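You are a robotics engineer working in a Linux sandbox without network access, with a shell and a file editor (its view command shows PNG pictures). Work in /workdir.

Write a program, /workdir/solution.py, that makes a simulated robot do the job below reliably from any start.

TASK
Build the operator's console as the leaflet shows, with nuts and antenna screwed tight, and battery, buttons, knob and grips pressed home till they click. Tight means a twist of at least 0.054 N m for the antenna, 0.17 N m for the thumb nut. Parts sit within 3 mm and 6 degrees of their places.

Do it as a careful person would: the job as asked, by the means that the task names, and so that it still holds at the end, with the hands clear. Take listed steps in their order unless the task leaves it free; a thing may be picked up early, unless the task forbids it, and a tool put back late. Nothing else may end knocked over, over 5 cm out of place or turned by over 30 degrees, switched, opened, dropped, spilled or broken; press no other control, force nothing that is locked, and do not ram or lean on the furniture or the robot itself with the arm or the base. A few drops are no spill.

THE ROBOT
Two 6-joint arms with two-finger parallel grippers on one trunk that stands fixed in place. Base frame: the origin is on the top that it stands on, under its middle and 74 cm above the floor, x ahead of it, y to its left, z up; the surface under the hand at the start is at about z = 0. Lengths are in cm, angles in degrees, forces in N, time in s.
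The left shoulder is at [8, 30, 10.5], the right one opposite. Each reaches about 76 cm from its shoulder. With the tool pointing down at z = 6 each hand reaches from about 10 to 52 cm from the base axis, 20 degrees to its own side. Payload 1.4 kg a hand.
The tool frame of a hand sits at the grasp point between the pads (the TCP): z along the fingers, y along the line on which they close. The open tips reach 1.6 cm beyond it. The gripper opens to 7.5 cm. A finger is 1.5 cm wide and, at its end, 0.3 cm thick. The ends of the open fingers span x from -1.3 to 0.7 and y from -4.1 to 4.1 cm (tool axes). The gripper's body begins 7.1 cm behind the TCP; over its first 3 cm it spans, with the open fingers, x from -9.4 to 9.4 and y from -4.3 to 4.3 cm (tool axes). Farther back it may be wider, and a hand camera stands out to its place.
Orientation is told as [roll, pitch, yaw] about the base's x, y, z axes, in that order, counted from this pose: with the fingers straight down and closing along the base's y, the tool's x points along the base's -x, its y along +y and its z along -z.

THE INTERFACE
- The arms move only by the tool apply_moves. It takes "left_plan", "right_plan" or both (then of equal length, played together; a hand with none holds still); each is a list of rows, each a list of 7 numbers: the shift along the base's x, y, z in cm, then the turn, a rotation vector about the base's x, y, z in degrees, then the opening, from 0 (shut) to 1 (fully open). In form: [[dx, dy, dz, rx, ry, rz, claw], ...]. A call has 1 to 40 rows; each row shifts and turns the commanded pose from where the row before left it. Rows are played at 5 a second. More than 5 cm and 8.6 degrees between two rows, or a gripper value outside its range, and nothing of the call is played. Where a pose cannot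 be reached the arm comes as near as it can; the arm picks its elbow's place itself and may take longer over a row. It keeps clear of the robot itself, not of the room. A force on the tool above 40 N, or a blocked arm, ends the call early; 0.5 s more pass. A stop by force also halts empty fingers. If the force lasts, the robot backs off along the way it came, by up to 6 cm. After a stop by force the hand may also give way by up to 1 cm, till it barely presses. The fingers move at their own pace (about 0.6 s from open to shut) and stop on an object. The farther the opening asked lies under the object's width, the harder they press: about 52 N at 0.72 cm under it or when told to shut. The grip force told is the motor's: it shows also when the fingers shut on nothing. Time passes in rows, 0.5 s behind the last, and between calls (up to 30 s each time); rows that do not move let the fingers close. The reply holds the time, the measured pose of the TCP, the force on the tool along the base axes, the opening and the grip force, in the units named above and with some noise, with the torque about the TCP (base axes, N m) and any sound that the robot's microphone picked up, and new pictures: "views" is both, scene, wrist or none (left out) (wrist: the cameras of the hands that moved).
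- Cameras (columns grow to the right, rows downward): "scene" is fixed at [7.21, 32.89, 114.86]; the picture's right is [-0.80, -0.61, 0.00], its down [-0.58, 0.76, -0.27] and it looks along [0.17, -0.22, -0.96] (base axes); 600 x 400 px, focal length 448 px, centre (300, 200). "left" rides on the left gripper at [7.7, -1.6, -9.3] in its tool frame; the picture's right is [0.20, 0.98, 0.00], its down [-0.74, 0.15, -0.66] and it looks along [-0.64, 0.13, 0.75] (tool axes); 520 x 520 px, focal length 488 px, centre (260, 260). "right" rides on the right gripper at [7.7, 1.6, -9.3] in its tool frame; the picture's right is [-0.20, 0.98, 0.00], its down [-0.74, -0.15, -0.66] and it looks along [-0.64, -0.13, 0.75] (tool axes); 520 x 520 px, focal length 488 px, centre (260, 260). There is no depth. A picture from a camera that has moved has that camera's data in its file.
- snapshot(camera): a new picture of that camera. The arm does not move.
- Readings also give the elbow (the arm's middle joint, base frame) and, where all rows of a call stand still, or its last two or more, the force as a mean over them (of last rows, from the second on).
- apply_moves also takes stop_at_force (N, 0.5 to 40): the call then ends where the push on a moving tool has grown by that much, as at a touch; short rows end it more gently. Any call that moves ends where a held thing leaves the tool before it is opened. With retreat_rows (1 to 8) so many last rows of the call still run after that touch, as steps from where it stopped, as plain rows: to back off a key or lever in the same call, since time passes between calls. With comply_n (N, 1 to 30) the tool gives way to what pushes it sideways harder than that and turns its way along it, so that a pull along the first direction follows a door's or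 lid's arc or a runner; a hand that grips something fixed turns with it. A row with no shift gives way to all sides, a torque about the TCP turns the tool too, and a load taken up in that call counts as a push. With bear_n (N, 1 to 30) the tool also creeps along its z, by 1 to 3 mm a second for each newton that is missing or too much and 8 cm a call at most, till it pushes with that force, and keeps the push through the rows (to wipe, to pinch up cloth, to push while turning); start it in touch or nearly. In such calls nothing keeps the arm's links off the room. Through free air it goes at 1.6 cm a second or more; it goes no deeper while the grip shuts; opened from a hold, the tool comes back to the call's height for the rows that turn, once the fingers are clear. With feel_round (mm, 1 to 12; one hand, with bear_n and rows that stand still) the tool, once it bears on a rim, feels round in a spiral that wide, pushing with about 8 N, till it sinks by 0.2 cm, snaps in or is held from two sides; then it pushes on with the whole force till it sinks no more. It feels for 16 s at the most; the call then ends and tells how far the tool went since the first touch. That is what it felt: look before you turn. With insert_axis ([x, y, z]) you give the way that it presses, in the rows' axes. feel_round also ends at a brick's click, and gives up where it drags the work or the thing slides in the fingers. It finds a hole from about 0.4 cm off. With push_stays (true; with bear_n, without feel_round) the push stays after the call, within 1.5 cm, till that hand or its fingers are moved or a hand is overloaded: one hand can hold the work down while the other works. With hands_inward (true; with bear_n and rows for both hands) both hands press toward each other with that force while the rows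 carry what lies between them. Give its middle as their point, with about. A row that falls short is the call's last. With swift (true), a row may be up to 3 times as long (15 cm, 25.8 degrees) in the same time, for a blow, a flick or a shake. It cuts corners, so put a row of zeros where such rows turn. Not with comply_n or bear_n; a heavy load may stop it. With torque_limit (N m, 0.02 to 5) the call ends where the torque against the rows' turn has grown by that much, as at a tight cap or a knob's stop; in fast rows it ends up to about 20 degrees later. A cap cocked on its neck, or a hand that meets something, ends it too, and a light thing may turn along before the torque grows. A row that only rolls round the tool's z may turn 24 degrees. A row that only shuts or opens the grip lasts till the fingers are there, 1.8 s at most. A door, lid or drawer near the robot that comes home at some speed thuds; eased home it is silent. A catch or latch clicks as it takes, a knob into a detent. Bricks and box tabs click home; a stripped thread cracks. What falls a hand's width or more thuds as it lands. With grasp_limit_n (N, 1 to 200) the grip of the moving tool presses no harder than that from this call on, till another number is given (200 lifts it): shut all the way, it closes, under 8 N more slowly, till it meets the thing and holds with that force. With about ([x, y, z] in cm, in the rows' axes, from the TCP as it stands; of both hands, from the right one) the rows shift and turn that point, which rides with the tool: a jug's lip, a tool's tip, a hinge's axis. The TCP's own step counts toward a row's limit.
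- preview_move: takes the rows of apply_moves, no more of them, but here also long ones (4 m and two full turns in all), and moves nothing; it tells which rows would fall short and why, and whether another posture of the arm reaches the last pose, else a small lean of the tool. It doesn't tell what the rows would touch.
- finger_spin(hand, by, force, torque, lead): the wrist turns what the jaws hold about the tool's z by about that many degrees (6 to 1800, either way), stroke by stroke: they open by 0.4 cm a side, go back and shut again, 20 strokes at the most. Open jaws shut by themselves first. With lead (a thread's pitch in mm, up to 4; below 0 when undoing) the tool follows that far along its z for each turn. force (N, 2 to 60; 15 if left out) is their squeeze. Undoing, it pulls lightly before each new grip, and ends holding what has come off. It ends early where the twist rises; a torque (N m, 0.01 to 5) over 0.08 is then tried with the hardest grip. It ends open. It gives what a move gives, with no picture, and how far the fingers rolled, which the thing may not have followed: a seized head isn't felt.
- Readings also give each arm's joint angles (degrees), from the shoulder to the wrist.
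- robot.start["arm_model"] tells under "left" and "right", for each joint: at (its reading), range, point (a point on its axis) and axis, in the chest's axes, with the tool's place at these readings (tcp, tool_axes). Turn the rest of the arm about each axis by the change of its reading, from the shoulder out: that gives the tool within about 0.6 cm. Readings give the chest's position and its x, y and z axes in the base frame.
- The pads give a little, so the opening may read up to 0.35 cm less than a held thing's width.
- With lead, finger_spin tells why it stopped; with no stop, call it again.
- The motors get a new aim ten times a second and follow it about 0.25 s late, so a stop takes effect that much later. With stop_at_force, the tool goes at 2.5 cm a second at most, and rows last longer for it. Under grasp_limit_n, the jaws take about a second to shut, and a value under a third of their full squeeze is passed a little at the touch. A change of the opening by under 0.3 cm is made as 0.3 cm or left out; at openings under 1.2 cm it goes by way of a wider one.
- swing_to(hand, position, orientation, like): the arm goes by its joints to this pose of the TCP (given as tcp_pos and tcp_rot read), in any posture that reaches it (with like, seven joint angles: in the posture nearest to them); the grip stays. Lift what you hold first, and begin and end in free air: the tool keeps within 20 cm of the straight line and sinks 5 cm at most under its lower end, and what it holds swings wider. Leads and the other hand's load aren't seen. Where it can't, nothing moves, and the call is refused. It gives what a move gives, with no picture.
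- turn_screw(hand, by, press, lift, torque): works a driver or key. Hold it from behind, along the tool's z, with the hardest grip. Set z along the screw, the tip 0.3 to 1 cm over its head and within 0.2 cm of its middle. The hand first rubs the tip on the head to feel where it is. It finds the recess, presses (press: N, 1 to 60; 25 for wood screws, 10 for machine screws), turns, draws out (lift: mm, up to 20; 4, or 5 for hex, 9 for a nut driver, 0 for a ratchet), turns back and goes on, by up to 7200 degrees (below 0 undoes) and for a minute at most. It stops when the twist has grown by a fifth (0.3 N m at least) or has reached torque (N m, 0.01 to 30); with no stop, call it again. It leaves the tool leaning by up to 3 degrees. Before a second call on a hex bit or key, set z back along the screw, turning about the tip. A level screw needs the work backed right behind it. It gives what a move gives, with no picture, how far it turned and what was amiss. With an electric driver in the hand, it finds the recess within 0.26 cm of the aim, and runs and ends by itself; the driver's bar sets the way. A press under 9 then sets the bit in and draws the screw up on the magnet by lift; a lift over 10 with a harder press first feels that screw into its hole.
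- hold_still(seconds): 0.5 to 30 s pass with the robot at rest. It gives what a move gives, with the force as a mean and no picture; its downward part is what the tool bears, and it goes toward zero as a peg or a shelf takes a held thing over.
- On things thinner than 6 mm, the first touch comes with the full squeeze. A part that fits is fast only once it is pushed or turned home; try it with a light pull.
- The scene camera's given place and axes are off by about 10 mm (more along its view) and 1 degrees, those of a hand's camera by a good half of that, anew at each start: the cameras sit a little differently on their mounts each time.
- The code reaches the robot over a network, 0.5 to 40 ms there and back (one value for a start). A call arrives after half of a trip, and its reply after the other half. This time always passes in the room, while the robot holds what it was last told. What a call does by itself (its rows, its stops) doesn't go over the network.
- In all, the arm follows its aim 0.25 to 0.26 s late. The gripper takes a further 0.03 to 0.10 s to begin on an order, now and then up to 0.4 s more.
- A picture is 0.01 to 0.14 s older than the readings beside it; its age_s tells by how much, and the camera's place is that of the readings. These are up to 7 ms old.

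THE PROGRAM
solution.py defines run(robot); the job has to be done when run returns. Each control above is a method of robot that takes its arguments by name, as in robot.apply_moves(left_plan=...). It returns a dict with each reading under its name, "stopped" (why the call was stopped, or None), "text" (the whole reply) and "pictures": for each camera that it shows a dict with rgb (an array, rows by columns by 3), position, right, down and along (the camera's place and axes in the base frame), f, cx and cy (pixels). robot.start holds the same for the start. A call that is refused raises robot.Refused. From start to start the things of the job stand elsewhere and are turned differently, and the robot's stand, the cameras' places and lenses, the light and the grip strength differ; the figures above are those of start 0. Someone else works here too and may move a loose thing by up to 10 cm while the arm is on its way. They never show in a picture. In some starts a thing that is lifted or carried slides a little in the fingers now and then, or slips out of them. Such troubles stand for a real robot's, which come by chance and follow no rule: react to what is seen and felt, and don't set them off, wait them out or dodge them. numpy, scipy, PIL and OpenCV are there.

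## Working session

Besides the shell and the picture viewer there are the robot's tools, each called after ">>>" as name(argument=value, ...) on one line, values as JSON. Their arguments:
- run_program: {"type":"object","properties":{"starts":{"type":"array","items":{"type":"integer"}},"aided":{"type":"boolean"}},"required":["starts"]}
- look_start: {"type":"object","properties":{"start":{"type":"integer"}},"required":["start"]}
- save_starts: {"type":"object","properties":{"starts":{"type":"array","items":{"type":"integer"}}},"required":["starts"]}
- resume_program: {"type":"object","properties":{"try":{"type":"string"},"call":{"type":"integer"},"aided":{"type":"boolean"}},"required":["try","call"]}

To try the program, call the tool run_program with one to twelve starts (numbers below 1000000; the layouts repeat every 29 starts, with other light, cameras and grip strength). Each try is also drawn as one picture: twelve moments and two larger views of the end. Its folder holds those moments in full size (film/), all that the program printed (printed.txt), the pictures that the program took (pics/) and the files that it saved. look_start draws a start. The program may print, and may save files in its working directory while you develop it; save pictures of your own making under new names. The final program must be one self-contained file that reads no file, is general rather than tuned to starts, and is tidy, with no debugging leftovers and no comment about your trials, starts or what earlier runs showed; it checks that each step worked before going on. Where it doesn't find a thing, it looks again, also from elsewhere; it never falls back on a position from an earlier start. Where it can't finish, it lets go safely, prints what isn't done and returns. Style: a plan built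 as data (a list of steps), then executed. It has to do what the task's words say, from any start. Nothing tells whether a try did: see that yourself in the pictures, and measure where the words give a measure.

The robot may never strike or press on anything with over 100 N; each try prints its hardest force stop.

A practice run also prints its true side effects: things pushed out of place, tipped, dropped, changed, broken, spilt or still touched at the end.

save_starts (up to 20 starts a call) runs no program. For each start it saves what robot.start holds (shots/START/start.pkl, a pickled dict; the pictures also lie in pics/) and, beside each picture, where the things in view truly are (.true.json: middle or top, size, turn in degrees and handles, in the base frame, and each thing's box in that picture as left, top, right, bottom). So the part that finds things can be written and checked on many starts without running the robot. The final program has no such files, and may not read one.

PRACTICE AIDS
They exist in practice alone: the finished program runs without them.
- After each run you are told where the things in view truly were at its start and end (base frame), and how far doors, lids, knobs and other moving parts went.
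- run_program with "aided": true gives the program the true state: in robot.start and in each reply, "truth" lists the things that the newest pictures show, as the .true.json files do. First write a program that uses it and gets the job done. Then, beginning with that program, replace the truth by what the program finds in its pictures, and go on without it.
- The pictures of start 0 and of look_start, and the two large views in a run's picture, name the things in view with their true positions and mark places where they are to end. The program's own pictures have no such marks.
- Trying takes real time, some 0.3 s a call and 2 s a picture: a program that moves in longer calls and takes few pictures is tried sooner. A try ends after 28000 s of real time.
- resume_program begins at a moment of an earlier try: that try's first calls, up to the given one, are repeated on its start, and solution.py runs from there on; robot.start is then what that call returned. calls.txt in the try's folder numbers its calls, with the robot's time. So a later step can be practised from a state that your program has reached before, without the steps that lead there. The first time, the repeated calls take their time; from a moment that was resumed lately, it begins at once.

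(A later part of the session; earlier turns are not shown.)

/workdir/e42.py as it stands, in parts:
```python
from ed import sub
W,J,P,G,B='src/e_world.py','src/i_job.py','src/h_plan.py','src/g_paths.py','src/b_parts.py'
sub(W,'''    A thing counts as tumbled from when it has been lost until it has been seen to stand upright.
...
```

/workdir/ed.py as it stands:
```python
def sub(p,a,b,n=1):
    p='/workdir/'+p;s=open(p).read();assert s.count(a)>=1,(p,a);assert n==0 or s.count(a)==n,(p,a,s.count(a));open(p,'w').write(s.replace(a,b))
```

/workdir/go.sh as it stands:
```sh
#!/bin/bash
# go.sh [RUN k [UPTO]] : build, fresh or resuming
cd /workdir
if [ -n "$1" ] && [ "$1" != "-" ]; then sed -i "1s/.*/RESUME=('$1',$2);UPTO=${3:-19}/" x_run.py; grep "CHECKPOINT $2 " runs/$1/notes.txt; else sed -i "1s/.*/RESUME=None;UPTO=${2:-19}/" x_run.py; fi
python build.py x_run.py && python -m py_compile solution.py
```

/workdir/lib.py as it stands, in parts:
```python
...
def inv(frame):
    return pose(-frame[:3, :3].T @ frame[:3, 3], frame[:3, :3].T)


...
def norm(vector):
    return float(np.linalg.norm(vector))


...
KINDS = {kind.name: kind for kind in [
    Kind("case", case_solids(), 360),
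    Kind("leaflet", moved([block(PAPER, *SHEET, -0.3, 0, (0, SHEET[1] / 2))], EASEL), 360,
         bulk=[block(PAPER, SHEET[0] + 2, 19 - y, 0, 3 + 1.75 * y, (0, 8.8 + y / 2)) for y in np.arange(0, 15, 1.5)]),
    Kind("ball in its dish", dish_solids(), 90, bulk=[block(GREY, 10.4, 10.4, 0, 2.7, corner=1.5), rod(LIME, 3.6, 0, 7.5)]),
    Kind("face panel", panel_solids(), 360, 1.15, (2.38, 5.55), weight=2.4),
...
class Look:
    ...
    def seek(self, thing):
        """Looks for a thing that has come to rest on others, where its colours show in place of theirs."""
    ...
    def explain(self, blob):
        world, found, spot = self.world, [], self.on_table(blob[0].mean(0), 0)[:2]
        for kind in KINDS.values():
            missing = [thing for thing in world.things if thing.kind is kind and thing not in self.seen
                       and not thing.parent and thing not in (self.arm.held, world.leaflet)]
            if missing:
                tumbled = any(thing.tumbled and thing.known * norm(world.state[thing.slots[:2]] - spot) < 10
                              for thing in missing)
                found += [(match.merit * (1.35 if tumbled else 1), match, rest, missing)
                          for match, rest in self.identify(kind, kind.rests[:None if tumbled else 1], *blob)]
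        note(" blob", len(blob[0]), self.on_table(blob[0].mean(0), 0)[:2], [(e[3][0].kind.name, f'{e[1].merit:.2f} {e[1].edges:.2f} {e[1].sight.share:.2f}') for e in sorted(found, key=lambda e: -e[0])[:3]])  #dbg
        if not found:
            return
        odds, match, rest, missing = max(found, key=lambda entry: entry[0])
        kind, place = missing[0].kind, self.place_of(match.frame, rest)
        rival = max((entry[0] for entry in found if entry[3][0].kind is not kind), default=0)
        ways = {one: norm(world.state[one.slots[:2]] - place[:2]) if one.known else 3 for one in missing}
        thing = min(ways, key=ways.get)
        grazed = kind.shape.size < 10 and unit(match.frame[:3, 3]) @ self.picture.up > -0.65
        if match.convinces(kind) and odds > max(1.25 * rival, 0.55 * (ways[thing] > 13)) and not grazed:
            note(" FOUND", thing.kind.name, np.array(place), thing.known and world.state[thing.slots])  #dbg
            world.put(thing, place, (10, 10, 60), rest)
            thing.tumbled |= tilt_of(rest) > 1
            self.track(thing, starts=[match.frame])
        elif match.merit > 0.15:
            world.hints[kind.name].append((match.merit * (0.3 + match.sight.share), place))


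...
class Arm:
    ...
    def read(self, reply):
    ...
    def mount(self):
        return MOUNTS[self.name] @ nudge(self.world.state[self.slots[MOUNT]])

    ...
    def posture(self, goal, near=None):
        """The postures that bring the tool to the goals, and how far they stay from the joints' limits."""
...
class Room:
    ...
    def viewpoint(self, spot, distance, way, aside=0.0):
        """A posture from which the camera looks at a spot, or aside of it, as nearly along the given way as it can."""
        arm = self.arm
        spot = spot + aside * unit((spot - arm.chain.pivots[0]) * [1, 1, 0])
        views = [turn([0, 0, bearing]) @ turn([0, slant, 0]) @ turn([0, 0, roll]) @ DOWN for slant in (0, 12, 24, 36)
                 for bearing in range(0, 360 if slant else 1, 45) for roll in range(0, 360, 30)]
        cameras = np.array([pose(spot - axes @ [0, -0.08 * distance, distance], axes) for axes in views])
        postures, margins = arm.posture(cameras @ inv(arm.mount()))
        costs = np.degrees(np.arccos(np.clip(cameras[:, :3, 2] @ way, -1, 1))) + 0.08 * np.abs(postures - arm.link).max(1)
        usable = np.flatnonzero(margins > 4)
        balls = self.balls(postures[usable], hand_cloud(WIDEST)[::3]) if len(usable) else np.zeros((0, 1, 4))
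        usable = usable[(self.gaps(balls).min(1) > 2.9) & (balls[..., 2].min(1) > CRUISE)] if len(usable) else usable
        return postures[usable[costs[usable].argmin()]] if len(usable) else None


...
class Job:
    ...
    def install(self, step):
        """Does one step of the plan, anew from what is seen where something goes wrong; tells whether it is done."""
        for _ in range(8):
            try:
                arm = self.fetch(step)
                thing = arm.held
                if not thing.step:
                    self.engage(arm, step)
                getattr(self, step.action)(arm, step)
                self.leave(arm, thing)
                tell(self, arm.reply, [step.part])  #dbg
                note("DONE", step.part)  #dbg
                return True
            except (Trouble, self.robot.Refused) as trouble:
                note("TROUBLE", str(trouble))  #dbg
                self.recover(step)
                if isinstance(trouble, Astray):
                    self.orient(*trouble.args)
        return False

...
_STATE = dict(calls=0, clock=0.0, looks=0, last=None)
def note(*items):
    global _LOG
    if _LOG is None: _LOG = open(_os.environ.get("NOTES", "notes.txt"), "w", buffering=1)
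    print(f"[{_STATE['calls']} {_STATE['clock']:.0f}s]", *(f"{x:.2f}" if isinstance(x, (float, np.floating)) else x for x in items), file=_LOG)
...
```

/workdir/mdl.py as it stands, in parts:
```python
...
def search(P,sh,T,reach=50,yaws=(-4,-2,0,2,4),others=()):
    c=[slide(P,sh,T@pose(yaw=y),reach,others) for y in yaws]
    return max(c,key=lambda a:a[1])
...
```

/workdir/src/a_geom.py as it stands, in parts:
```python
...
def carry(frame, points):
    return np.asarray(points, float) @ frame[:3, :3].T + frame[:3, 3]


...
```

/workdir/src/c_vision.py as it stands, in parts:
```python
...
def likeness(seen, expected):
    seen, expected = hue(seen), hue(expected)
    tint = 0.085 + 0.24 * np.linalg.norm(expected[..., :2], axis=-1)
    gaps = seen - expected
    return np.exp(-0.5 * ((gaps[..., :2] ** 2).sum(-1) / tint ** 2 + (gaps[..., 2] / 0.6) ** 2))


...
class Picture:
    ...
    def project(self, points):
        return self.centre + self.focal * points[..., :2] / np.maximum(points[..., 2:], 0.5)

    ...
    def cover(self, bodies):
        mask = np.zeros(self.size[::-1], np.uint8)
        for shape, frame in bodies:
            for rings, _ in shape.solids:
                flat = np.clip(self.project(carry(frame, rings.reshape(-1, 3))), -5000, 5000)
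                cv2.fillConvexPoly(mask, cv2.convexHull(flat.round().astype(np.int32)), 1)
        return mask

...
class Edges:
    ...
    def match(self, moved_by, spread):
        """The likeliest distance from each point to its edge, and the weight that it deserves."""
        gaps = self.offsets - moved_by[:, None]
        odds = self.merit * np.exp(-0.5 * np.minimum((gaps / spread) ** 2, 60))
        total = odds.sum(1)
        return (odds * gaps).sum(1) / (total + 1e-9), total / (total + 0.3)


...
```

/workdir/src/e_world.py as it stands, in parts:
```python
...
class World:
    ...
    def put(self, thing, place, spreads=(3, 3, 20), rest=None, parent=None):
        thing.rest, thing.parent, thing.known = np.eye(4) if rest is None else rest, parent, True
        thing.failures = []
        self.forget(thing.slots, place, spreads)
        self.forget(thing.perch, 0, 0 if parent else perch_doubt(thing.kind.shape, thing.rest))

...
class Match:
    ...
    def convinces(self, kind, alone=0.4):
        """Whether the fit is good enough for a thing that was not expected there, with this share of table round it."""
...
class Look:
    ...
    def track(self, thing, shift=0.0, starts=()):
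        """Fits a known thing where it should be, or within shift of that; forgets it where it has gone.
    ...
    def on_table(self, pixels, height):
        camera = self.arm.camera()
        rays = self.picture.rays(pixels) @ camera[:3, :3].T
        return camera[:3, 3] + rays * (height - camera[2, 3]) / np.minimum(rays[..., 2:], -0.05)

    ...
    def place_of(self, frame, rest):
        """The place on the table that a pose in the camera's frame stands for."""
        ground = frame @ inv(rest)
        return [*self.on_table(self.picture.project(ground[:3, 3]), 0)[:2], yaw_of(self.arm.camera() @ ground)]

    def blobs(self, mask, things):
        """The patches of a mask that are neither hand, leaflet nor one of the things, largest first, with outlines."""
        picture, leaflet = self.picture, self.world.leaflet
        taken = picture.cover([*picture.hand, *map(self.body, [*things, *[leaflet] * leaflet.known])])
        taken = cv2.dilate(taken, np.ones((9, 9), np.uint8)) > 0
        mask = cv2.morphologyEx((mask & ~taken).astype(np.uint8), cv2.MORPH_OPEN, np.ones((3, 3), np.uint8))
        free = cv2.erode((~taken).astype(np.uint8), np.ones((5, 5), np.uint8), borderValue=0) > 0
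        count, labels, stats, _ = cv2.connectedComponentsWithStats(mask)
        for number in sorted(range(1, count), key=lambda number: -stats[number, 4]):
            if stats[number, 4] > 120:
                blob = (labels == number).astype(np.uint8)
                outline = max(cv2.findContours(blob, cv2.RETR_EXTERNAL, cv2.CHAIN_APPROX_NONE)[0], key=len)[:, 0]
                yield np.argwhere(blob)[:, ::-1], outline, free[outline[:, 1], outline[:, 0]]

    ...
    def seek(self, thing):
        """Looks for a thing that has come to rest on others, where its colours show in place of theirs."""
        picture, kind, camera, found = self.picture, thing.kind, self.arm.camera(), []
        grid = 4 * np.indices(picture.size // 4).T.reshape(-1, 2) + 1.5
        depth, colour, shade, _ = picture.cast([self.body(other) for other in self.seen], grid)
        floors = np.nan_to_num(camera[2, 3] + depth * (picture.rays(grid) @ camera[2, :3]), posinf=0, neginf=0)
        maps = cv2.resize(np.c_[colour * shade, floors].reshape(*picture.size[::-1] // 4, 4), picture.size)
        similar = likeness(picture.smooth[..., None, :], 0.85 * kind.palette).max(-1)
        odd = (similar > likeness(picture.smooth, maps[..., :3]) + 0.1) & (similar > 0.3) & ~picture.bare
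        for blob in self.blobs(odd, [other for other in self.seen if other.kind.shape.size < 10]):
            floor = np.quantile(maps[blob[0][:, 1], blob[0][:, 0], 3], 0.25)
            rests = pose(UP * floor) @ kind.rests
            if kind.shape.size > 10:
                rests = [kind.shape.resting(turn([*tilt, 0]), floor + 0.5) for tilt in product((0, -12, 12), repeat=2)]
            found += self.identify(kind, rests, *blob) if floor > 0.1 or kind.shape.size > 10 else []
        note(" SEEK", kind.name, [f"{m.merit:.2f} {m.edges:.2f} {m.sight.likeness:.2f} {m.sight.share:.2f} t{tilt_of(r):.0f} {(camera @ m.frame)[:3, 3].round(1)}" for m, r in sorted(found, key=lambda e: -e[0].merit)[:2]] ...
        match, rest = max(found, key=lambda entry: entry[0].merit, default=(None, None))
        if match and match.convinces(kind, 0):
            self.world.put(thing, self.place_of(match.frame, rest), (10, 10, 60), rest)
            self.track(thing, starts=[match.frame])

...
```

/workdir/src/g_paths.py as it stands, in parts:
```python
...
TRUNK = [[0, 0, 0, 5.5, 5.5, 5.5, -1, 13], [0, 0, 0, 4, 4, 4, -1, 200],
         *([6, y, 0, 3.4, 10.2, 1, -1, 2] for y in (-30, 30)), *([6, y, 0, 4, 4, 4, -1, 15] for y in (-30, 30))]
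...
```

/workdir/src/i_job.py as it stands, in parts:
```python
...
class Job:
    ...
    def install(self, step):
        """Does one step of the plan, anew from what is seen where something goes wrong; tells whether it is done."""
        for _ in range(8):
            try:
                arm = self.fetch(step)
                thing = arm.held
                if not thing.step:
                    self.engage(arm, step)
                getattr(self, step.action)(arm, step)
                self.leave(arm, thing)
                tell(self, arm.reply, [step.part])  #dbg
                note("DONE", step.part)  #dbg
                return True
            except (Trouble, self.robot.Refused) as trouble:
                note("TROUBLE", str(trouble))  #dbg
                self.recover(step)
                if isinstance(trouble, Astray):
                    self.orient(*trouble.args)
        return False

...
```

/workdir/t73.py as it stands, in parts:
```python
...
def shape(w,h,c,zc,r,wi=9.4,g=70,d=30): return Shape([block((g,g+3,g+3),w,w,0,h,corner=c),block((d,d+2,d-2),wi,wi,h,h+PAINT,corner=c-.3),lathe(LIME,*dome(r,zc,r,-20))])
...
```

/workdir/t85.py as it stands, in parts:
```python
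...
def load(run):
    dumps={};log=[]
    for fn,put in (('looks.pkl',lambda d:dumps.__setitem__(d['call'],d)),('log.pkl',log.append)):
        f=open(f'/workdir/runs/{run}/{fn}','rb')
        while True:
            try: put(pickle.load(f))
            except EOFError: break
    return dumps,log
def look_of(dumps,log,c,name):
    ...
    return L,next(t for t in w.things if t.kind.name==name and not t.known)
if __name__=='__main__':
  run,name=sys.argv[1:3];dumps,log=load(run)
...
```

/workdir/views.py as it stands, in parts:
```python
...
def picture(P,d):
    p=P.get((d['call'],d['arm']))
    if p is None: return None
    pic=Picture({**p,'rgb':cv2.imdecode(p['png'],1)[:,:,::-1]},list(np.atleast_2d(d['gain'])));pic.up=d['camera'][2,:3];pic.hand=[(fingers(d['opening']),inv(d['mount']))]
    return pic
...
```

```bash
cd /workdir; sed -n 150,244p src/c_vision.py; cat x_perch.py | head -40; grep -h "SEEK" runs/043_*/notes.txt | grep -v "\[\]" | cut -c1-150 | head -30; grep -c SEEK runs/045_start212/notes.txt
```

```text
    def scan(self, reach):
        """Finds the picture's edges of the expected colour change within reach pixels of each point."""
        steps = np.arange(-reach - 1.5, reach + 1.6, 0.5)
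        line = self.pixels[:, None] + steps[:, None] * self.across[:, None]
        side = (self.across @ [[0, 1], [-1, 0]])[:, None]
        profile = (self.picture.sample(line + side) + self.picture.sample(line - side)) / 2
        slope = profile[:, 2:] - profile[:, :-2]
        response = (slope @ self.contrasts.swapaxes(1, 2) * [1, 0.8, 0.8, 0.7, 0.7]).max(-1).clip(0)
        response = response ** 3 / ((slope ** 2).sum(-1) + 1e-6)
        left, middle, right = response[:, :-2], response[:, 1:-1], response[:, 2:]
        peak = (middle > left) & (middle >= right) & (middle > 1.5)
        self.offsets = steps[2:-2] + np.where(peak, (left - right) / (4 * (left + right - 2 * middle) - 1e-9), 0)
        self.merit = peak * middle ** 2 / (middle ** 2 + (2.5 + 0.04 * self.strength[:, None]) ** 2)

    def shift(self, frame):
        """How far each point lies across its edge at this pose, and how that changes with a small step."""
        points = carry(frame, self.local)
        moved_by = ((self.picture.project(points) - self.pixels) * self.across).sum(1)
        pull = np.c_[self.across, -(self.across * points[:, :2]).sum(1) / points[:, 2]]
        pull = (pull * self.picture.focal / points[:, 2:]) @ frame[:3, :3]
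        return moved_by, np.c_[pull, np.radians(np.cross(self.local, pull))]

    def match(self, moved_by, spread):
        """The likeliest distance from each point to its edge, and the weight that it deserves."""
        gaps = self.offsets - moved_by[:, None]
        odds = self.merit * np.exp(-0.5 * np.minimum((gaps / spread) ** 2, 60))
        total = odds.sum(1)
        return (odds * gaps).sum(1) / (total + 1e-9), total / (total + 0.3)


class Sight:
    """How much of a shape should be in view, and whether its colours or those of the table are there."""

    def __init__(self, picture, shape, frame, others=()):
        self.share = self.area = self.likeness = self.bare = self.alone = 0.0
        box = picture.frames(shape, frame)
        if box is None:
            return
        low, high = np.maximum(box[0] - 5, -300), np.minimum(box[1] + 5, picture.size + 300)
        grid = low + (high - low) * (np.indices((26, 26)).reshape(2, -1).T + 0.5) / 26
        depth, colour, shade, owner = picture.cast([(shape, frame)], grid)
        free = picture.inside(grid, 1) & (picture.cast([*others, *picture.hand], grid)[0] >= depth)
        shown, beside = free & (owner == 0), free & (owner < 0)
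        if shown.any():
            bare = picture.bare[tuple(np.clip(grid, 0, picture.size - 1).astype(int).T[::-1])]
            self.share, self.area = shown.sum() / (owner == 0).sum(), shown.mean() * np.prod(high - low)
            self.likeness = float(likeness(picture.sample(grid[None, shown])[0], (colour * shade)[shown]).mean())
            self.bare, self.alone = bare[shown].mean(), bare[beside].sum() / max(beside.sum(), 1)


def fit(picture, shape, guess, doubt, others=(), start=None, reach=8):
    """Refines a pose in the camera's frame; doubt is the covariance of the guess, in the shape's axes.

    Returns the pose, the share of the expected edges that were found, and the information gained.
    """
    frame, prior = guess if start is None else start, np.linalg.inv(doubt)
    score, gained = 0.0, np.zeros((6, 6))
    for spreads in (np.geomspace(reach / 1.8, 1.2, 10), [1.3, 1.0, 0.8, 0.8, 0.7, 0.7]):
        edges = Edges(picture, shape, frame, others)
        if len(edges) < 12:
            return frame, 0.0, np.zeros((6, 6))
        edges.scan(np.ceil(2 * spreads[0]))
        for spread in spreads:
            moved_by, slopes = edges.shift(frame)
            gaps, weights = edges.match(moved_by, spread)
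            weighted = slopes.T * weights * edges.trust / (spread ** 2 * (1.5 + len(edges) / 100))
            gained = weighted @ slopes
            step = np.linalg.solve(gained + prior, weighted @ gaps - prior @ step_of(inv(guess) @ frame))
            frame = frame @ nudge(step)
        found = weights * np.exp(-0.5 * (gaps / 0.9) ** 2)
        score = 1.35 * np.average(found, weights=np.minimum(edges.strength, 80) * edges.trust)
    return frame, score, gained


def slide(picture, shape, frame, reach, deep=0.0, others=()):
    """Shifts a pose by up to reach pixels across the line of sight and deep cm along it, to where it matches best."""
    edges = Edges(picture, shape, frame, others, most=160)
    if len(edges) < 12:
        return frame, 0.0
    span, middle = int(min(reach / 2 + 1, 63)), carry(frame, edges.local.mean(0))
    wanted = (edges.across[:, :, None] * edges.contrasts[:, :1]).reshape(-1, 6)
    wanted = (wanted * np.sqrt(edges.trust[:, None])).astype(np.float32)
    count = int(deep / norm(middle) * norm(edges.pixels.std(0)) / 3 + 0.5)
    results = []
    for depth in np.arange(-count, count + 1) * deep / (count + 0.5):
        trial = pose(unit(middle) * depth) @ frame
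        pixels = np.clip(picture.project(carry(trial, edges.local)), 0, picture.size - 1)
        votes = np.zeros((2 * span + 1, 2 * span + 1), np.float32)
        for (column, row), change in zip(np.round(pixels / 2).astype(int) + 64, wanted):
            window = picture.slopes[row - span:row + span + 1, column - span:column + span + 1]
            votes += np.maximum(window @ change, 0) ** 2
        row, column = np.unravel_index(votes.argmax(), votes.shape)
        target = picture.rays(picture.project(middle) + 2.0 * np.array([column - span, row - span]))
        swing = np.degrees(np.cross(unit(middle), unit(target)))
        results.append((pose(axes=turn(swing)) @ trial, votes.max() / (edges.trust.sum() + 10)))
def toss(job,name,rng):
    step=Step(name,"case",(0,0),STEM,4.6,"lay");w=job.world
    plan=job.plan(step);arm=plan.grip.arm;thing=plan.thing
    job.pick(thing,plan.grip)
    for frame in islice(free_places(job.room(arm),KINDS["circuit board"],[arm],arm.tool()[:2,3]),40):
        away=frame[:2,3]-arm.chain.pivots[0,:2];b=np.degrees(np.arctan2(away[1],away[0]))
        lean=rng.uniform(75,110);roll=rng.choice([0,0,30,-30])
        tool=pose(frame[:3,3]+UP*rng.uniform(8.5,11),turn([0,0,b])@turn([0,-lean,0])@turn([0,0,roll])@DOWN)
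        near=arm.posture(pose(frame[:3,3]+UP*10,turn([0,0,b])@turn([0,-35,0])@DOWN))[0]
        q,m=arm.posture(tool,near)
        if m>3 and job.room(arm).clearance(q[None],job.cloud(arm))[0]>0.8:
            try: job.drive(arm,q,3);break
            except Trouble as e: note('TROUBLE',e)
    arm.held=None;arm.spread(7);arm.play([arm.aim]*4)
    note('TOSSED',name,frame[:2,3]);return thing,arm,frame
def stand(job,thing,step):
    w=job.world;loose=World.loose
    w.loose=lambda name,known=True:[t for t in loose(w,name,known) if t is thing]
    try:
        for k in range(7):
            try:
                plan=job.plan(step)
                if not thing.tumbled: return note('STANDS',step.part,'after',k)
                note('RIGHT',step.part,'tilt',tilt_of(thing.rest),'to',tilt_of(plan.relay))
                job.pick(thing,plan.grip);job.set_down(plan.grip.arm,plan.relay)
            except (Trouble,job.robot.Refused) as e:
                note('TROUBLE',str(e));job.recover(step)
        note('LIES',step.part)
    finally: del w.loose

def drop(job,step,rng,big=False):
    w=job.world;arm=job.fetch(step);thing=arm.held
    for k in range(40):
        at=[rng.uniform(-8,8),rng.choice([-1,1])*rng.uniform(7,12)] if big else [rng.uniform(-9,9),rng.uniform(-4.5,4.5)]
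        if big and k%2: at=[rng.choice([-1,1])*rng.uniform(13,17),rng.uniform(-4,4)]
        lean=0 if big else rng.choice([0,20,40]);b=rng.uniform(-40,40)
        frame=pose(carry(w.ground(w.case),[*at,rng.uniform(8.5,9.5)]))
        tool=pose(frame[:3,3]+UP*2.2,turn([0,0,b])@turn([0,-lean,0])@DOWN)
        q,m=arm.posture(tool)
        if m>3 and job.room(arm).clearance(q[None],job.cloud(arm))[0]>0.8:
[45 138s]  SEEK radio module ['0.66 0.77 0.86 0.98 t0 [33.4 10.2  0.9]', '0.66 0.77 0.85 0.98 t0 [33.4 10.2  0.9]']
[89 240s]  SEEK circuit board ['0.18 0.37 0.48 0.89 t12 [31.5 -8.6  2. ]', '0.17 0.37 0.47 0.92 t12 [31.5 -8.3  2. ]']
[90 244s]  SEEK circuit board ['0.01 0.14 0.10 0.81 t17 [ 0.3 -1.7  2.2]', '0.01 0.15 0.09 0.79 t17 [-0.9 -1.1  2.5]']
[91 250s]  SEEK circuit board ['0.03 0.19 0.19 0.99 t17 [31.7 -3.   4. ]', '0.03 0.19 0.18 0.54 t12 [27.5 -3.7  1.3]']
[93 257s]  SEEK circuit board ['0.01 0.51 0.03 0.07 t0 [39.9 33.3  0.4]', '0.01 0.51 0.02 0.08 t12 [40.  33.1  1.9]']
[94 261s]  SEEK circuit board ['0.15 0.57 0.27 0.15 t17 [ 3.2 24.4  2.5]', '0.14 0.49 0.30 0.16 t17 [ 3.6 24.5  3.5]']
[95 268s]  SEEK circuit board ['0.02 0.16 0.12 0.77 t12 [ 2.9 34.2  1.8]', '0.01 0.16 0.09 0.71 t17 [ 2.4 34.6  2.7]']
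[96 273s]  SEEK circuit board ['0.03 0.32 0.10 0.08 t17 [43.6 45.1  2.6]', '0.03 0.35 0.09 0.08 t17 [43.7 46.3  2.4]']
[98 280s]  SEEK circuit board ['0.03 0.64 0.05 0.19 t12 [45.1 72.2  1.7]', '0.03 0.58 0.05 0.19 t17 [45.4 73.   2. ]']
[99 284s]  SEEK circuit board ['0.03 0.24 0.14 0.75 t12 [26.  72.3  1.5]', '0.03 0.24 0.12 0.65 t0 [23.6 73.7  0.3]']
[101 294s]  SEEK circuit board ['0.42 0.69 0.68 0.82 t12 [31.5 -8.6  2.3]', '0.22 0.40 0.57 0.81 t12 [31.5 -8.3  1.1]']
[44 135s]  SEEK face panel ['0.57 0.85 0.76 0.62 t12 [23.2  9.3  5.4]', '0.42 0.68 0.75 0.62 t17 [23.2  9.3  5.4]']
[88 223s]  SEEK thumb nut ['0.37 0.66 0.63 0.16 t90 [33.9  5.1  5.4]', '0.34 0.69 0.55 0.21 t90 [35.5  5.   5.6]']
[90 233s]  SEEK thumb nut ['0.66 0.86 0.80 1.00 t0 [35.6  5.9  5.2]', '0.66 0.86 0.80 1.00 t0 [35.6  5.9  5.2]']
[137 330s]  SEEK stop button ['0.81 0.95 0.87 1.00 t0 [31.1 13.4  5.1]', '0.80 0.95 0.87 1.00 t0 [31.1 13.4  5.1]']
[170 407s]  SEEK dust boot ['0.66 0.88 0.75 0.63 t180 [34.9 11.4  6. ]', '0.65 0.87 0.75 0.63 t180 [34.9 11.4  6. ]']
[201 542s]  SEEK dust boot ['0.67 0.88 0.76 0.93 t180 [34.9 11.4  5.9]', '0.67 0.88 0.77 0.93 t180 [34.9 11.4  5.9]']
[43 139s]  SEEK face panel ['0.50 0.90 0.78 0.36 t12 [33.5 18.4  3.3]', '0.35 0.52 0.74 0.20 t17 [33.5 19.1  6.7]']
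[143 246s]  SEEK stop button ['0.37 0.53 0.70 1.00 t56 [31.6 -6.3  4.9]', '0.32 0.50 0.68 1.00 t0 [31.6 -5.3  4.2]']
[207 404s]  SEEK thumb nut ['0.63 0.93 0.70 1.00 t49 [27.7 -3.7  5.4]', '0.62 0.89 0.71 1.00 t0 [28.  -2.8  4.7]']
[38 124s]  SEEK face panel ['0.63 0.89 0.76 0.52 t12 [21.4 14.6  3.8]', '0.62 0.88 0.76 0.52 t17 [21.4 14.6  3.8]']
[90 218s]  SEEK stop button ['0.01 0.26 0.03 1.00 t165 [27.6  9.1  7.6]', '0.01 0.24 0.03 1.00 t150 [27.6  9.2  6.9]']
[92 227s]  SEEK stop button ['0.00 0.22 0.01 0.89 t137 [48.8  0.6  4.7]', '0.00 0.09 0.01 1.00 t90 [36.4  8.8  6. ]']
[93 231s]  SEEK stop button ['0.66 0.90 0.75 1.00 t56 [36.2 23.8  5.6]', '0.31 0.44 0.71 1.00 t0 [35.1 24.4  4.5]']
[147 389s]  SEEK dust boot ['0.61 0.86 0.74 1.00 t180 [29.8 11.4  5.6]', '0.60 0.86 0.74 1.00 t180 [29.8 11.4  5.6]']
[42 148s]  SEEK face panel ['0.16 0.31 0.59 0.85 t12 [22.7 -5.3  2.1]', '0.13 0.32 0.60 0.88 t0 [22.8 -4.6  3.4]']
[43 153s]  SEEK face panel ['0.52 0.70 0.79 0.24 t17 [22.8 -4.3  4. ]', '0.49 0.66 0.79 0.24 t12 [22.8 -4.3  4. ]']
[91 240s]  SEEK thumb nut ['0.03 0.84 0.03 0.60 t49 [31.6 -9.5  4.7]', '0.02 0.86 0.03 0.56 t0 [ 31.2 -10.    4.4]']
[93 248s]  SEEK thumb nut ['0.04 0.67 0.06 0.09 t0 [31.4 -9.9  4.5]', '0.04 0.70 0.06 0.08 t0 [31.4 -9.9  4.5]']
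[99 275s]  SEEK thumb nut ['0.08 0.43 0.20 1.00 t90 [ 26.4 -10.7   6. ]', '0.08 0.38 0.24 1.00 t90 [27.6 -8.9  5.6]']
0
```

```bash
cd /workdir; python - <<'E'
from ed import sub
sub('src/e_world.py','''        odd = (similar > likeness(picture.smooth, maps[..., :3]) + 0.1) & (similar > 0.3) & ~picture.bare
''','''        expected = likeness(picture.smooth, maps[..., :3])
        odd = (similar > expected + 0.1) & (similar > 0.3) & ~picture.bare
''')
sub('src/e_world.py','''        match, rest = max(found, key=lambda entry: entry[0].merit, default=(None, None))
        if match and match.convinces(kind, 0):
''','''        match, rest = max(found, key=lambda entry: entry[0].merit, default=(None, None))
        match and match.convinces(kind, 0) and note("  GAIN", kind.name, match.merit, match.edges, match.sight.likeness, expected[picture.cover([(kind.shape, match.frame)]) > 0].mean(), (camera @ match.frame)[:3, 3].round(1))  #dbg
        if match and match.convinces(kind, 0):
''')
E
./go.sh - ; cd scratch; rm -f /tmp/n.txt; export NOTES=/tmp/n.txt; (python ../t85.py 045_start212 "joystick module" 76 186 >/dev/null &
grep -H "SEEK" ../runs/043_*/notes.txt | grep -v "\[\]" | grep -v "panel\|board" | sed -E 's/.*runs\/([^\/]*)\/notes.txt:\[([0-9]+) [0-9]+s\] +SEEK ([a-z ]+) \[.(0\.[0-9]+).*/\1|\2|\3|\4/' | awk -F'|' '$4>0.3' | while IFS='|' read r c n m; do NOTES=/tmp/n2.txt python ../t85.py $r "$n" $c $c >/dev/null; done; wait); grep -h GAIN /tmp/n.txt /tmp/n2.txt
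```

```text
[80 0s]   GAIN joystick module 0.47 0.81 0.60 0.36 [34.4 -4.1  1.2]
[84 0s]   GAIN joystick module 0.45 0.79 0.58 0.31 [34.3 -4.5  0.9]
[156 0s]   GAIN joystick module 0.54 0.86 0.63 0.33 [34.3 -4.2  1. ]
[162 0s]   GAIN joystick module 0.44 0.67 0.67 0.67 [49.5 36.8  2.4]
[167 0s]   GAIN joystick module 0.47 0.67 0.73 0.70 [49.4 37.7  2.6]
[170 0s]   GAIN joystick module 0.47 0.82 0.58 0.37 [34.3 -3.8  1. ]
[172 0s]   GAIN joystick module 0.45 0.82 0.55 0.33 [34.1 -3.9  1. ]
[122 0s]   GAIN joystick module 0.34 0.54 0.66 0.73 [49.5 37.6  2.6]
```

```bash
cd /workdir/scratch; ls ../runs/043_start10 | head; grep -H "SEEK" ../runs/043_*/notes.txt | grep -v "\[\]" | sed -E 's/.*runs\/([^\/]*)\/notes.txt:\[([0-9]+) [0-9]+s\] +SEEK ([a-z ]+) \[.(0\.[0-9]+).*/\1|\2|\3|\4/' | awk -F'|' '$4+0>0.3' | head -30; df -h /workdir | tail -1
```

```text
calls.txt
film
film.png
log.pkl
looks
looks.pkl
notes.txt
pics
printed.txt
solution.py
043_start0|45|radio module|0.66
043_start0|101|circuit board|0.42
043_start10|44|face panel|0.57
043_start10|88|thumb nut|0.37
043_start10|90|thumb nut|0.66
043_start10|137|stop button|0.81
043_start10|170|dust boot|0.66
043_start10|201|dust boot|0.67
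043_start13|43|face panel|0.50
043_start13|143|stop button|0.37
043_start13|207|thumb nut|0.63
043_start16|38|face panel|0.63
043_start16|93|stop button|0.66
043_start16|147|dust boot|0.61
043_start2|43|face panel|0.52
043_start2|101|thumb nut|0.57
043_start21|55|joystick module|0.48
043_start21|134|circuit board|0.36
043_start21|135|circuit board|0.42
043_start3|45|face panel|0.64
043_start3|126|stop button|0.65
043_start3|160|dial knob|0.69
043_start3|216|ball grip|0.63
043_start5|41|battery|0.56
043_start5|96|circuit board|0.52
043_start6|63|face panel|0.65
043_start6|110|dial knob|0.32
043_start6|196|ball grip|0.70
043_start6|197|ball grip|0.67
043_start9|43|joystick module|0.32
/dev/vda        252G   29G   53G  35% /
```

```bash
cd /workdir/scratch; cat > ../t90.py <<'E'
import sys,re,glob
sys.argv=sys.argv[:1]+['x']*3
src=open('/workdir/t85.py').read().split("if __name__")[0];exec(src)
for fn in sorted(glob.glob('/workdir/runs/043_*/notes.txt')):
    run=fn.split('/')[-2];L=None
    for l in open(fn):
        m=re.match(r"\[(\d+) \d+s\] +SEEK ([a-z ]+) \['(0\.\d+)",l)
        if m and float(m[3])>0.3:
            if L is None: L=load(run)
            c=int(m[1]);c=max(k for k in L[0] if k<=c)
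            try:
                look,me=look_of(*L,c,m[2]);_STATE['calls']=c;look.seek(me)
            except Exception as e: print(run,c,repr(e)[:60])
E
rm -f /tmp/n2.txt; time NOTES=/tmp/n2.txt python ../t90.py; grep GAIN /tmp/n2.txt
```

```text
[45 0s]   GAIN radio module 0.66 0.77 0.86 0.77 [33.4 10.2  0.9]
[44 0s]   GAIN face panel 0.55 0.83 0.76 0.18 [23.2  9.3  5.4]
[90 0s]   GAIN thumb nut 0.66 0.87 0.79 0.47 [35.6  5.9  5.2]
[137 0s]   GAIN stop button 0.80 0.95 0.87 0.00 [31.1 13.4  5.1]
[201 0s]   GAIN dust boot 0.66 0.87 0.76 0.70 [34.9 11.4  5.9]
[43 0s]   GAIN face panel 0.50 0.91 0.78 0.16 [33.5 18.4  3.3]
[143 0s]   GAIN stop button 0.35 0.51 0.69 0.01 [31.7 -6.3  4.9]
[207 0s]   GAIN thumb nut 0.63 0.93 0.69 0.03 [27.7 -3.7  5.4]
[38 0s]   GAIN face panel 0.62 0.89 0.76 0.15 [21.4 14.6  3.8]
[93 0s]   GAIN stop button 0.67 0.90 0.75 0.00 [36.2 23.8  5.6]
[147 0s]   GAIN dust boot 0.61 0.86 0.74 0.68 [29.8 11.4  5.6]
[43 0s]   GAIN face panel 0.51 0.70 0.79 0.29 [22.8 -4.3  4. ]
[101 0s]   GAIN thumb nut 0.57 0.93 0.62 0.16 [ 37.3 -12.3   5.3]
[55 0s]   GAIN joystick module 0.47 0.84 0.58 0.34 [30.4  1.5  0.2]
[135 0s]   GAIN circuit board 0.43 0.67 0.67 0.10 [18.7 -4.2  2.5]
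[45 0s]   GAIN face panel 0.64 0.90 0.75 0.10 [27.2  6.3  2.5]
[126 0s]   GAIN stop button 0.65 0.88 0.76 0.00 [ 26.6 -13.    5. ]
[160 0s]   GAIN dial knob 0.69 0.91 0.77 0.27 [33.6 -4.2  4.6]
[216 0s]   GAIN ball grip 0.63 0.87 0.75 0.03 [ 34.2 -11.2   5. ]
[41 0s]   GAIN battery 0.57 0.74 0.78 0.08 [35.3 10.2  1.3]
[96 0s]   GAIN circuit board 0.53 0.71 0.74 0.05 [45.5 25.4  1.5]
[63 0s]   GAIN face panel 0.66 0.87 0.77 0.26 [19.   5.1  3.2]
[110 0s]   GAIN dial knob 0.32 0.78 0.43 0.72 [26.6  4.8  7.1]
[197 0s]   GAIN ball grip 0.67 0.96 0.73 0.00 [33.  19.9  5.2]
[51 0s]   GAIN joystick module 0.39 0.58 0.70 0.72 [49.6 37.8  2. ]
[122 0s]   GAIN joystick module 0.34 0.54 0.66 0.73 [49.5 37.6  2.6]
real	1m16.907s
user	1m17.581s
sys	0m0.204s
```

```bash
cd /workdir; python - <<'E'
from ed import sub
sub('src/e_world.py','''        match and match.convinces(kind, 0) and note("  GAIN", kind.name, match.merit, match.edges, match.sight.likeness, expected[picture.cover([(kind.shape, match.frame)]) > 0].mean(), (camera @ match.frame)[:3, 3].round(1))  #dbg
        if match and match.convinces(kind, 0):
            self.world.put(thing, self.place_of(match.frame, rest), (10, 10, 60), rest)
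            self.track(thing, starts=[match.frame])
''','''        if match and match.convinces(kind, 0):
            gain = match.sight.likeness - expected[picture.cover([(kind.shape, match.frame)]) > 0].mean()
            note("  GAIN", kind.name, match.merit, gain, (camera @ match.frame)[:3, 3].round(1))  #dbg
            if match.merit + gain > 0.58 and not self.on_robot(kind, match):
                self.world.put(thing, self.place_of(match.frame, rest), (10, 10, 60), rest)
                self.track(thing, starts=[match.frame])
''')
sub('src/e_world.py','''    def blobs(self, mask, things):
''','''    def on_robot(self, kind, match):
        """Whether a fit lies on the robot's own feet, or behind them."""
        spot = self.on_table(self.picture.project(carry(match.frame, kind.shape.middle)), 1.2)[:2]
        return spot[0] < 0 or any(box_gap(box, *spot, 0) < 0.8 for box in TRUNK)

    def blobs(self, mask, things):
''')
E
grep -n "def between" -B3 -A3 src/g_paths.py | head -5; sed -n 1,60p src/a_geom.py
```

```text
14-    return [way for way in FEET - frame[:2, 3] if norm(way) < 20]
15-
16-
17:def between(a, b, spacing):
18-    return np.linspace(a, b, int(np.linalg.norm(np.subtract(b, a), axis=-1).max() / spacing) + 2)
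from collections import namedtuple
from contextlib import suppress
from functools import cached_property
from itertools import islice, product

import cv2
import numpy as np
from scipy.spatial import ConvexHull
from scipy.spatial.transform import Rotation

cv2.setNumThreads(1)


# ----------------------------------------------------------------------------------------------
# Poses: 4 x 4 matrices, lengths in cm, angles in degrees
# ----------------------------------------------------------------------------------------------

DOWN = np.diag([-1.0, 1.0, -1.0])
UP = np.array([0.0, 0.0, 1.0])


def turn(vector):
    return Rotation.from_rotvec(np.radians(vector)).as_matrix()


def turn_of(matrix):
    return np.degrees(Rotation.from_matrix(matrix[:3, :3]).as_rotvec())


def pose(place=(0, 0, 0), axes=None, yaw=0.0):
    result = np.eye(4)
    result[:3, :3] = turn([0, 0, yaw]) if axes is None else axes
    result[:3, 3] = place
    return result


def nudge(step):
    """The pose that a small step (shift, then turn) stands for."""
    return pose(step[:3], turn(step[3:]))


def step_of(frame):
    return np.r_[frame[:3, 3], turn_of(frame)]


def inv(frame):
    return pose(-frame[:3, :3].T @ frame[:3, 3], frame[:3, :3].T)


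def carry(frame, points):
    return np.asarray(points, float) @ frame[:3, :3].T + frame[:3, 3]


def transfer(frame, about):
    """The matrix that turns a small step in the axes of about into the same motion in the axes of frame."""
    between = inv(frame) @ about
    axes = between[:3, :3]
    return np.block([[axes, np.radians(np.cross(between[:3, 3], axes.T)).T], [np.zeros((3, 3)), axes]])
```

```bash
cd /workdir; python - <<'E'
from ed import sub
sub('src/e_world.py','''        spot = self.on_table(self.picture.project(carry(match.frame, kind.shape.middle)), 1.2)[:2]
        return spot[0] < 0 or any(box_gap(box, *spot, 0) < 0.8 for box in TRUNK)
''','''        spot = self.on_table(self.picture.project(carry(match.frame, kind.shape.middle)), 1.2)[:2]
        gaps = [norm((np.abs(spot - box[:2]) - box[3:5] + box[5]).clip(0)) - box[5] for box in TRUNK]
        return spot[0] < 0 or min(gaps) < kind.shape.size / 6
''')
sub('src/e_world.py','''        if not found:
            return
        odds, match''','''        found = [entry for entry in found if not self.on_robot(entry[3][0].kind, entry[1])]
        if not found:
            return
        odds, match''')
sub('src/g_paths.py','''        postures, margins = arm.posture(cameras @ inv(arm.mount()))
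''','''        tools = cameras @ inv(arm.mount())
        postures, margins = arm.posture(tools)
''')
sub('src/g_paths.py','''        usable = np.flatnonzero(margins > 4)
''','''        usable = np.flatnonzero((margins > 4) & (tools[:, 0, 3] > -5))
''')
sub('src/i_job.py','''            except (Trouble, self.robot.Refused) as trouble:''','''            except (Trouble, self.robot.Refused) as trouble:''')
E
./go.sh - ; cd scratch; cat > ../t91.py <<'E'
import glob,re,pickle
exec(open('/workdir/lib.py').read())
res=[]
for fn in glob.glob('/workdir/runs/04[45]_*/notes.txt')+glob.glob('/workdir/runs/03[5-9]_*/notes.txt'):
    for l in open(fn):
        m=re.search(r"FOUND ([a-z ]+) \[ *(-?[\d.]+) +(-?[\d.]+)",l)
        if m:
            spot=np.array([float(m[2]),float(m[3])]);k=KINDS[m[1].strip()]
            g=min(norm((np.abs(spot - box[:2]) - box[3:5] + box[5]).clip(0)) - box[5] for box in TRUNK)
            res.append((round(min(g-k.shape.size/6,spot[0]),1),k.name,tuple(spot),fn.split('/')[-2]))
for r in sorted(res)[:26]: print(r)
E
NOTES=/dev/null python ../t91.py
```

```text
(-4.3, 'face panel', (np.float64(2.02), np.float64(-32.68)), '045_start224')
(-2.4, 'joystick module', (np.float64(4.79), np.float64(-23.52)), '045_start221')
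(-2.4, 'joystick module', (np.float64(5.14), np.float64(-36.65)), '045_start212')
(-2.4, 'joystick module', (np.float64(5.6), np.float64(36.27)), '045_start212')
(-2.4, 'joystick module', (np.float64(6.23), np.float64(38.27)), '045_start212')
(0.9, 'dust boot', (np.float64(11.16), np.float64(-23.65)), '036_start11')
(1.4, 'dust boot', (np.float64(11.65), np.float64(-23.61)), '044_start127')
(1.7, 'green button', (np.float64(8.94), np.float64(17.71)), '036_start27')
(1.8, 'green button', (np.float64(9.67), np.float64(17.74)), '044_start114')
(1.8, 'yellow button', (np.float64(8.0), np.float64(17.55)), '045_start212')
(1.8, 'yellow button', (np.float64(11.37), np.float64(40.71)), '037_start26')
(1.9, 'yellow button', (np.float64(11.45), np.float64(40.66)), '036_start26')
(2.0, 'thumb nut', (np.float64(2.34), np.float64(17.48)), '036_start11')
(np.float64(2.2), 'thumb nut', (np.float64(2.18), np.float64(17.27)), '044_start127')
(2.2, 'thumb nut', (np.float64(6.31), np.float64(-5.27)), '036_start22')
(2.2, 'thumb nut', (np.float64(6.32), np.float64(-5.29)), '037_start22')
(2.2, 'thumb nut', (np.float64(6.35), np.float64(-5.28)), '045_start225')
(2.3, 'ball grip', (np.float64(12.49), np.float64(-33.8)), '045_start216')
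(2.4, 'ball grip', (np.float64(12.54), np.float64(-33.73)), '035_start13')
(2.4, 'green button', (np.float64(12.29), np.float64(-38.74)), '044_start123')
(2.5, 'ball grip', (np.float64(8.93), np.float64(16.54)), '044_start120')
(2.5, 'green button', (np.float64(12.35), np.float64(-38.77)), '036_start7')
(2.5, 'joystick module', (np.float64(13.31), np.float64(38.01)), '037_start4')
(2.5, 'joystick module', (np.float64(13.33), np.float64(38.0)), '044_start120')
(2.5, 'thumb nut', (np.float64(6.53), np.float64(-5.59)), '039_start22')
(2.6, 'ball grip', (np.float64(8.82), np.float64(16.43)), '037_start4')
```

```bash
cd /workdir; python - <<'E'
from ed import sub
sub('src/e_world.py','return spot[0] < 0 or min(gaps)','return spot[0] < -2 or min(gaps)')
sub('src/i_job.py','except (Trouble, self.robot.Refused) as trouble:','except (Trouble, ValueError, self.robot.Refused) as trouble:')
sub('src/i_job.py','''note("TROUBLE", str(trouble))  #dbg''','''note("TROUBLE", repr(trouble) if isinstance(trouble, ValueError) else str(trouble))  #dbg''')
E
./go.sh - ; cat go.sh; cat x_main.py 2>/dev/null | head -50; cd scratch; rm -f /tmp/n.txt; NOTES=/tmp/n.txt python ../t85.py 045_start212 "joystick module" 76 170; sed -n 1,30p ../t27.py
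```

```text
#!/bin/bash
# go.sh [RUN k [UPTO]] : build, fresh or resuming
cd /workdir
if [ -n "$1" ] && [ "$1" != "-" ]; then sed -i "1s/.*/RESUME=('$1',$2);UPTO=${3:-19}/" x_run.py; grep "CHECKPOINT $2 " runs/$1/notes.txt; else sed -i "1s/.*/RESUME=None;UPTO=${2:-19}/" x_run.py; fi
python build.py x_run.py && python -m py_compile solution.py
80 FOUND [34.4 -4.1  4.7] yaw 104 tilt 0.1 True 1.0s
84 FOUND [34.3 -4.5  4.5] yaw -166 tilt 0.4 True 0.6s
156 FOUND [34.3 -4.2  4.6] yaw -165 tilt 0.7 True 1.0s
170 FOUND [34.3 -3.9  4.7] yaw 14 tilt 0.7 True 0.8s
exec(open('/workdir/replay.py').read())
cases=pickle.load(open('/workdir/tmp/cases.pkl','rb'))
Room.permits=lambda s,t,o:True
for s in map(int,sys.argv[1:]):
    r=R();r.start=pickle.load(open(f'/workdir/shots/{s}/start.pkl','rb'));job=Job(r);w=job.world
    c=cases[s];w.put(w.case,c);job.wall=c[1]+58;w.put(w.things[1],(c[0]+24.5,c[1],-90))
    for n,p,y in truths(s):
        ts=[t for t in w.things if t.kind.name==n]
        if any(t.known and norm(w.state[t.slots[:2]]-p[:2])<1 for t in ts): continue
        t=next((t for t in ts if not t.known),None)
        if t: w.put(t,(*p[:2],y))
    out=[];t0=_tm.process_time();rng=np.random.default_rng(s)
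    for st in PLAN:
        seat=w.frame(w.case)@pose([*st.place,st.seat]);txt=''
        if not w.loose(st.part):
            t=next(t for t in w.things if t.kind.name==st.part and not t.known);w.put(t,(20,[-12,12][s%2],0));txt='?'
        for k in range(3):
            P=min((Planner([job.room(a,t) for a in job.arms],t,seat,st,1.8) for t in w.loose(st.part)),key=lambda p:p.cost)
            lean=np.degrees(np.arcsin(-(P.grip.tool[:3,0])[2]))
            txt+=f'{P.grip.arm.name[0]}{lean:.0f}'+(f'({P.cost:.0f})' if P.cost>12+8*(P.relay is not None) else '')
            if P.relay is None: break
            txt+='>';w.put(P.thing,(*P.relay[:2,3],yaw_of(P.relay)))
        w.put(P.thing,(*st.place,0),rest=pose(UP*st.seat),parent=w.case);txt=txt.replace('-0','0');out+=[st.part[:4]+':'+txt]*('(' in txt or '>' in txt or st.part[0]=='f')
    print(s,f'{c[0]:.0f},{c[1]:.0f}',*out,f'{_tm.process_time()-t0:.0f}s',flush=True)
```

```bash
cd /workdir; cp -r src backup/src_13; cat x_run.py
```

```text
RESUME=None;UPTO=19
def run(robot):
    import traceback
    if RESUME: job=restore(robot,f'/workdir/runs/{RESUME[0]}/ck{RESUME[1]:02d}.pkl');first=RESUME[1]
    else:
        job=Job(Recorder(robot));first=0
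        job.begin()
    n=first
    try:
        for n in range(first,UPTO):
            checkpoint(job,n)
            _STATE['limit']=min(_STATE['clock']+800,3600) if _STATE['clock'] else 9999
            if not job.install(PLAN[n]):
                print('FAILED step',n);break
        else:
            checkpoint(job,UPTO)
            for arm in job.arms: job.park(arm)
    except Exception as e:
        print('step',n,repr(e));note(traceback.format_exc())
    print('cpu',round(_tm.process_time()))
```

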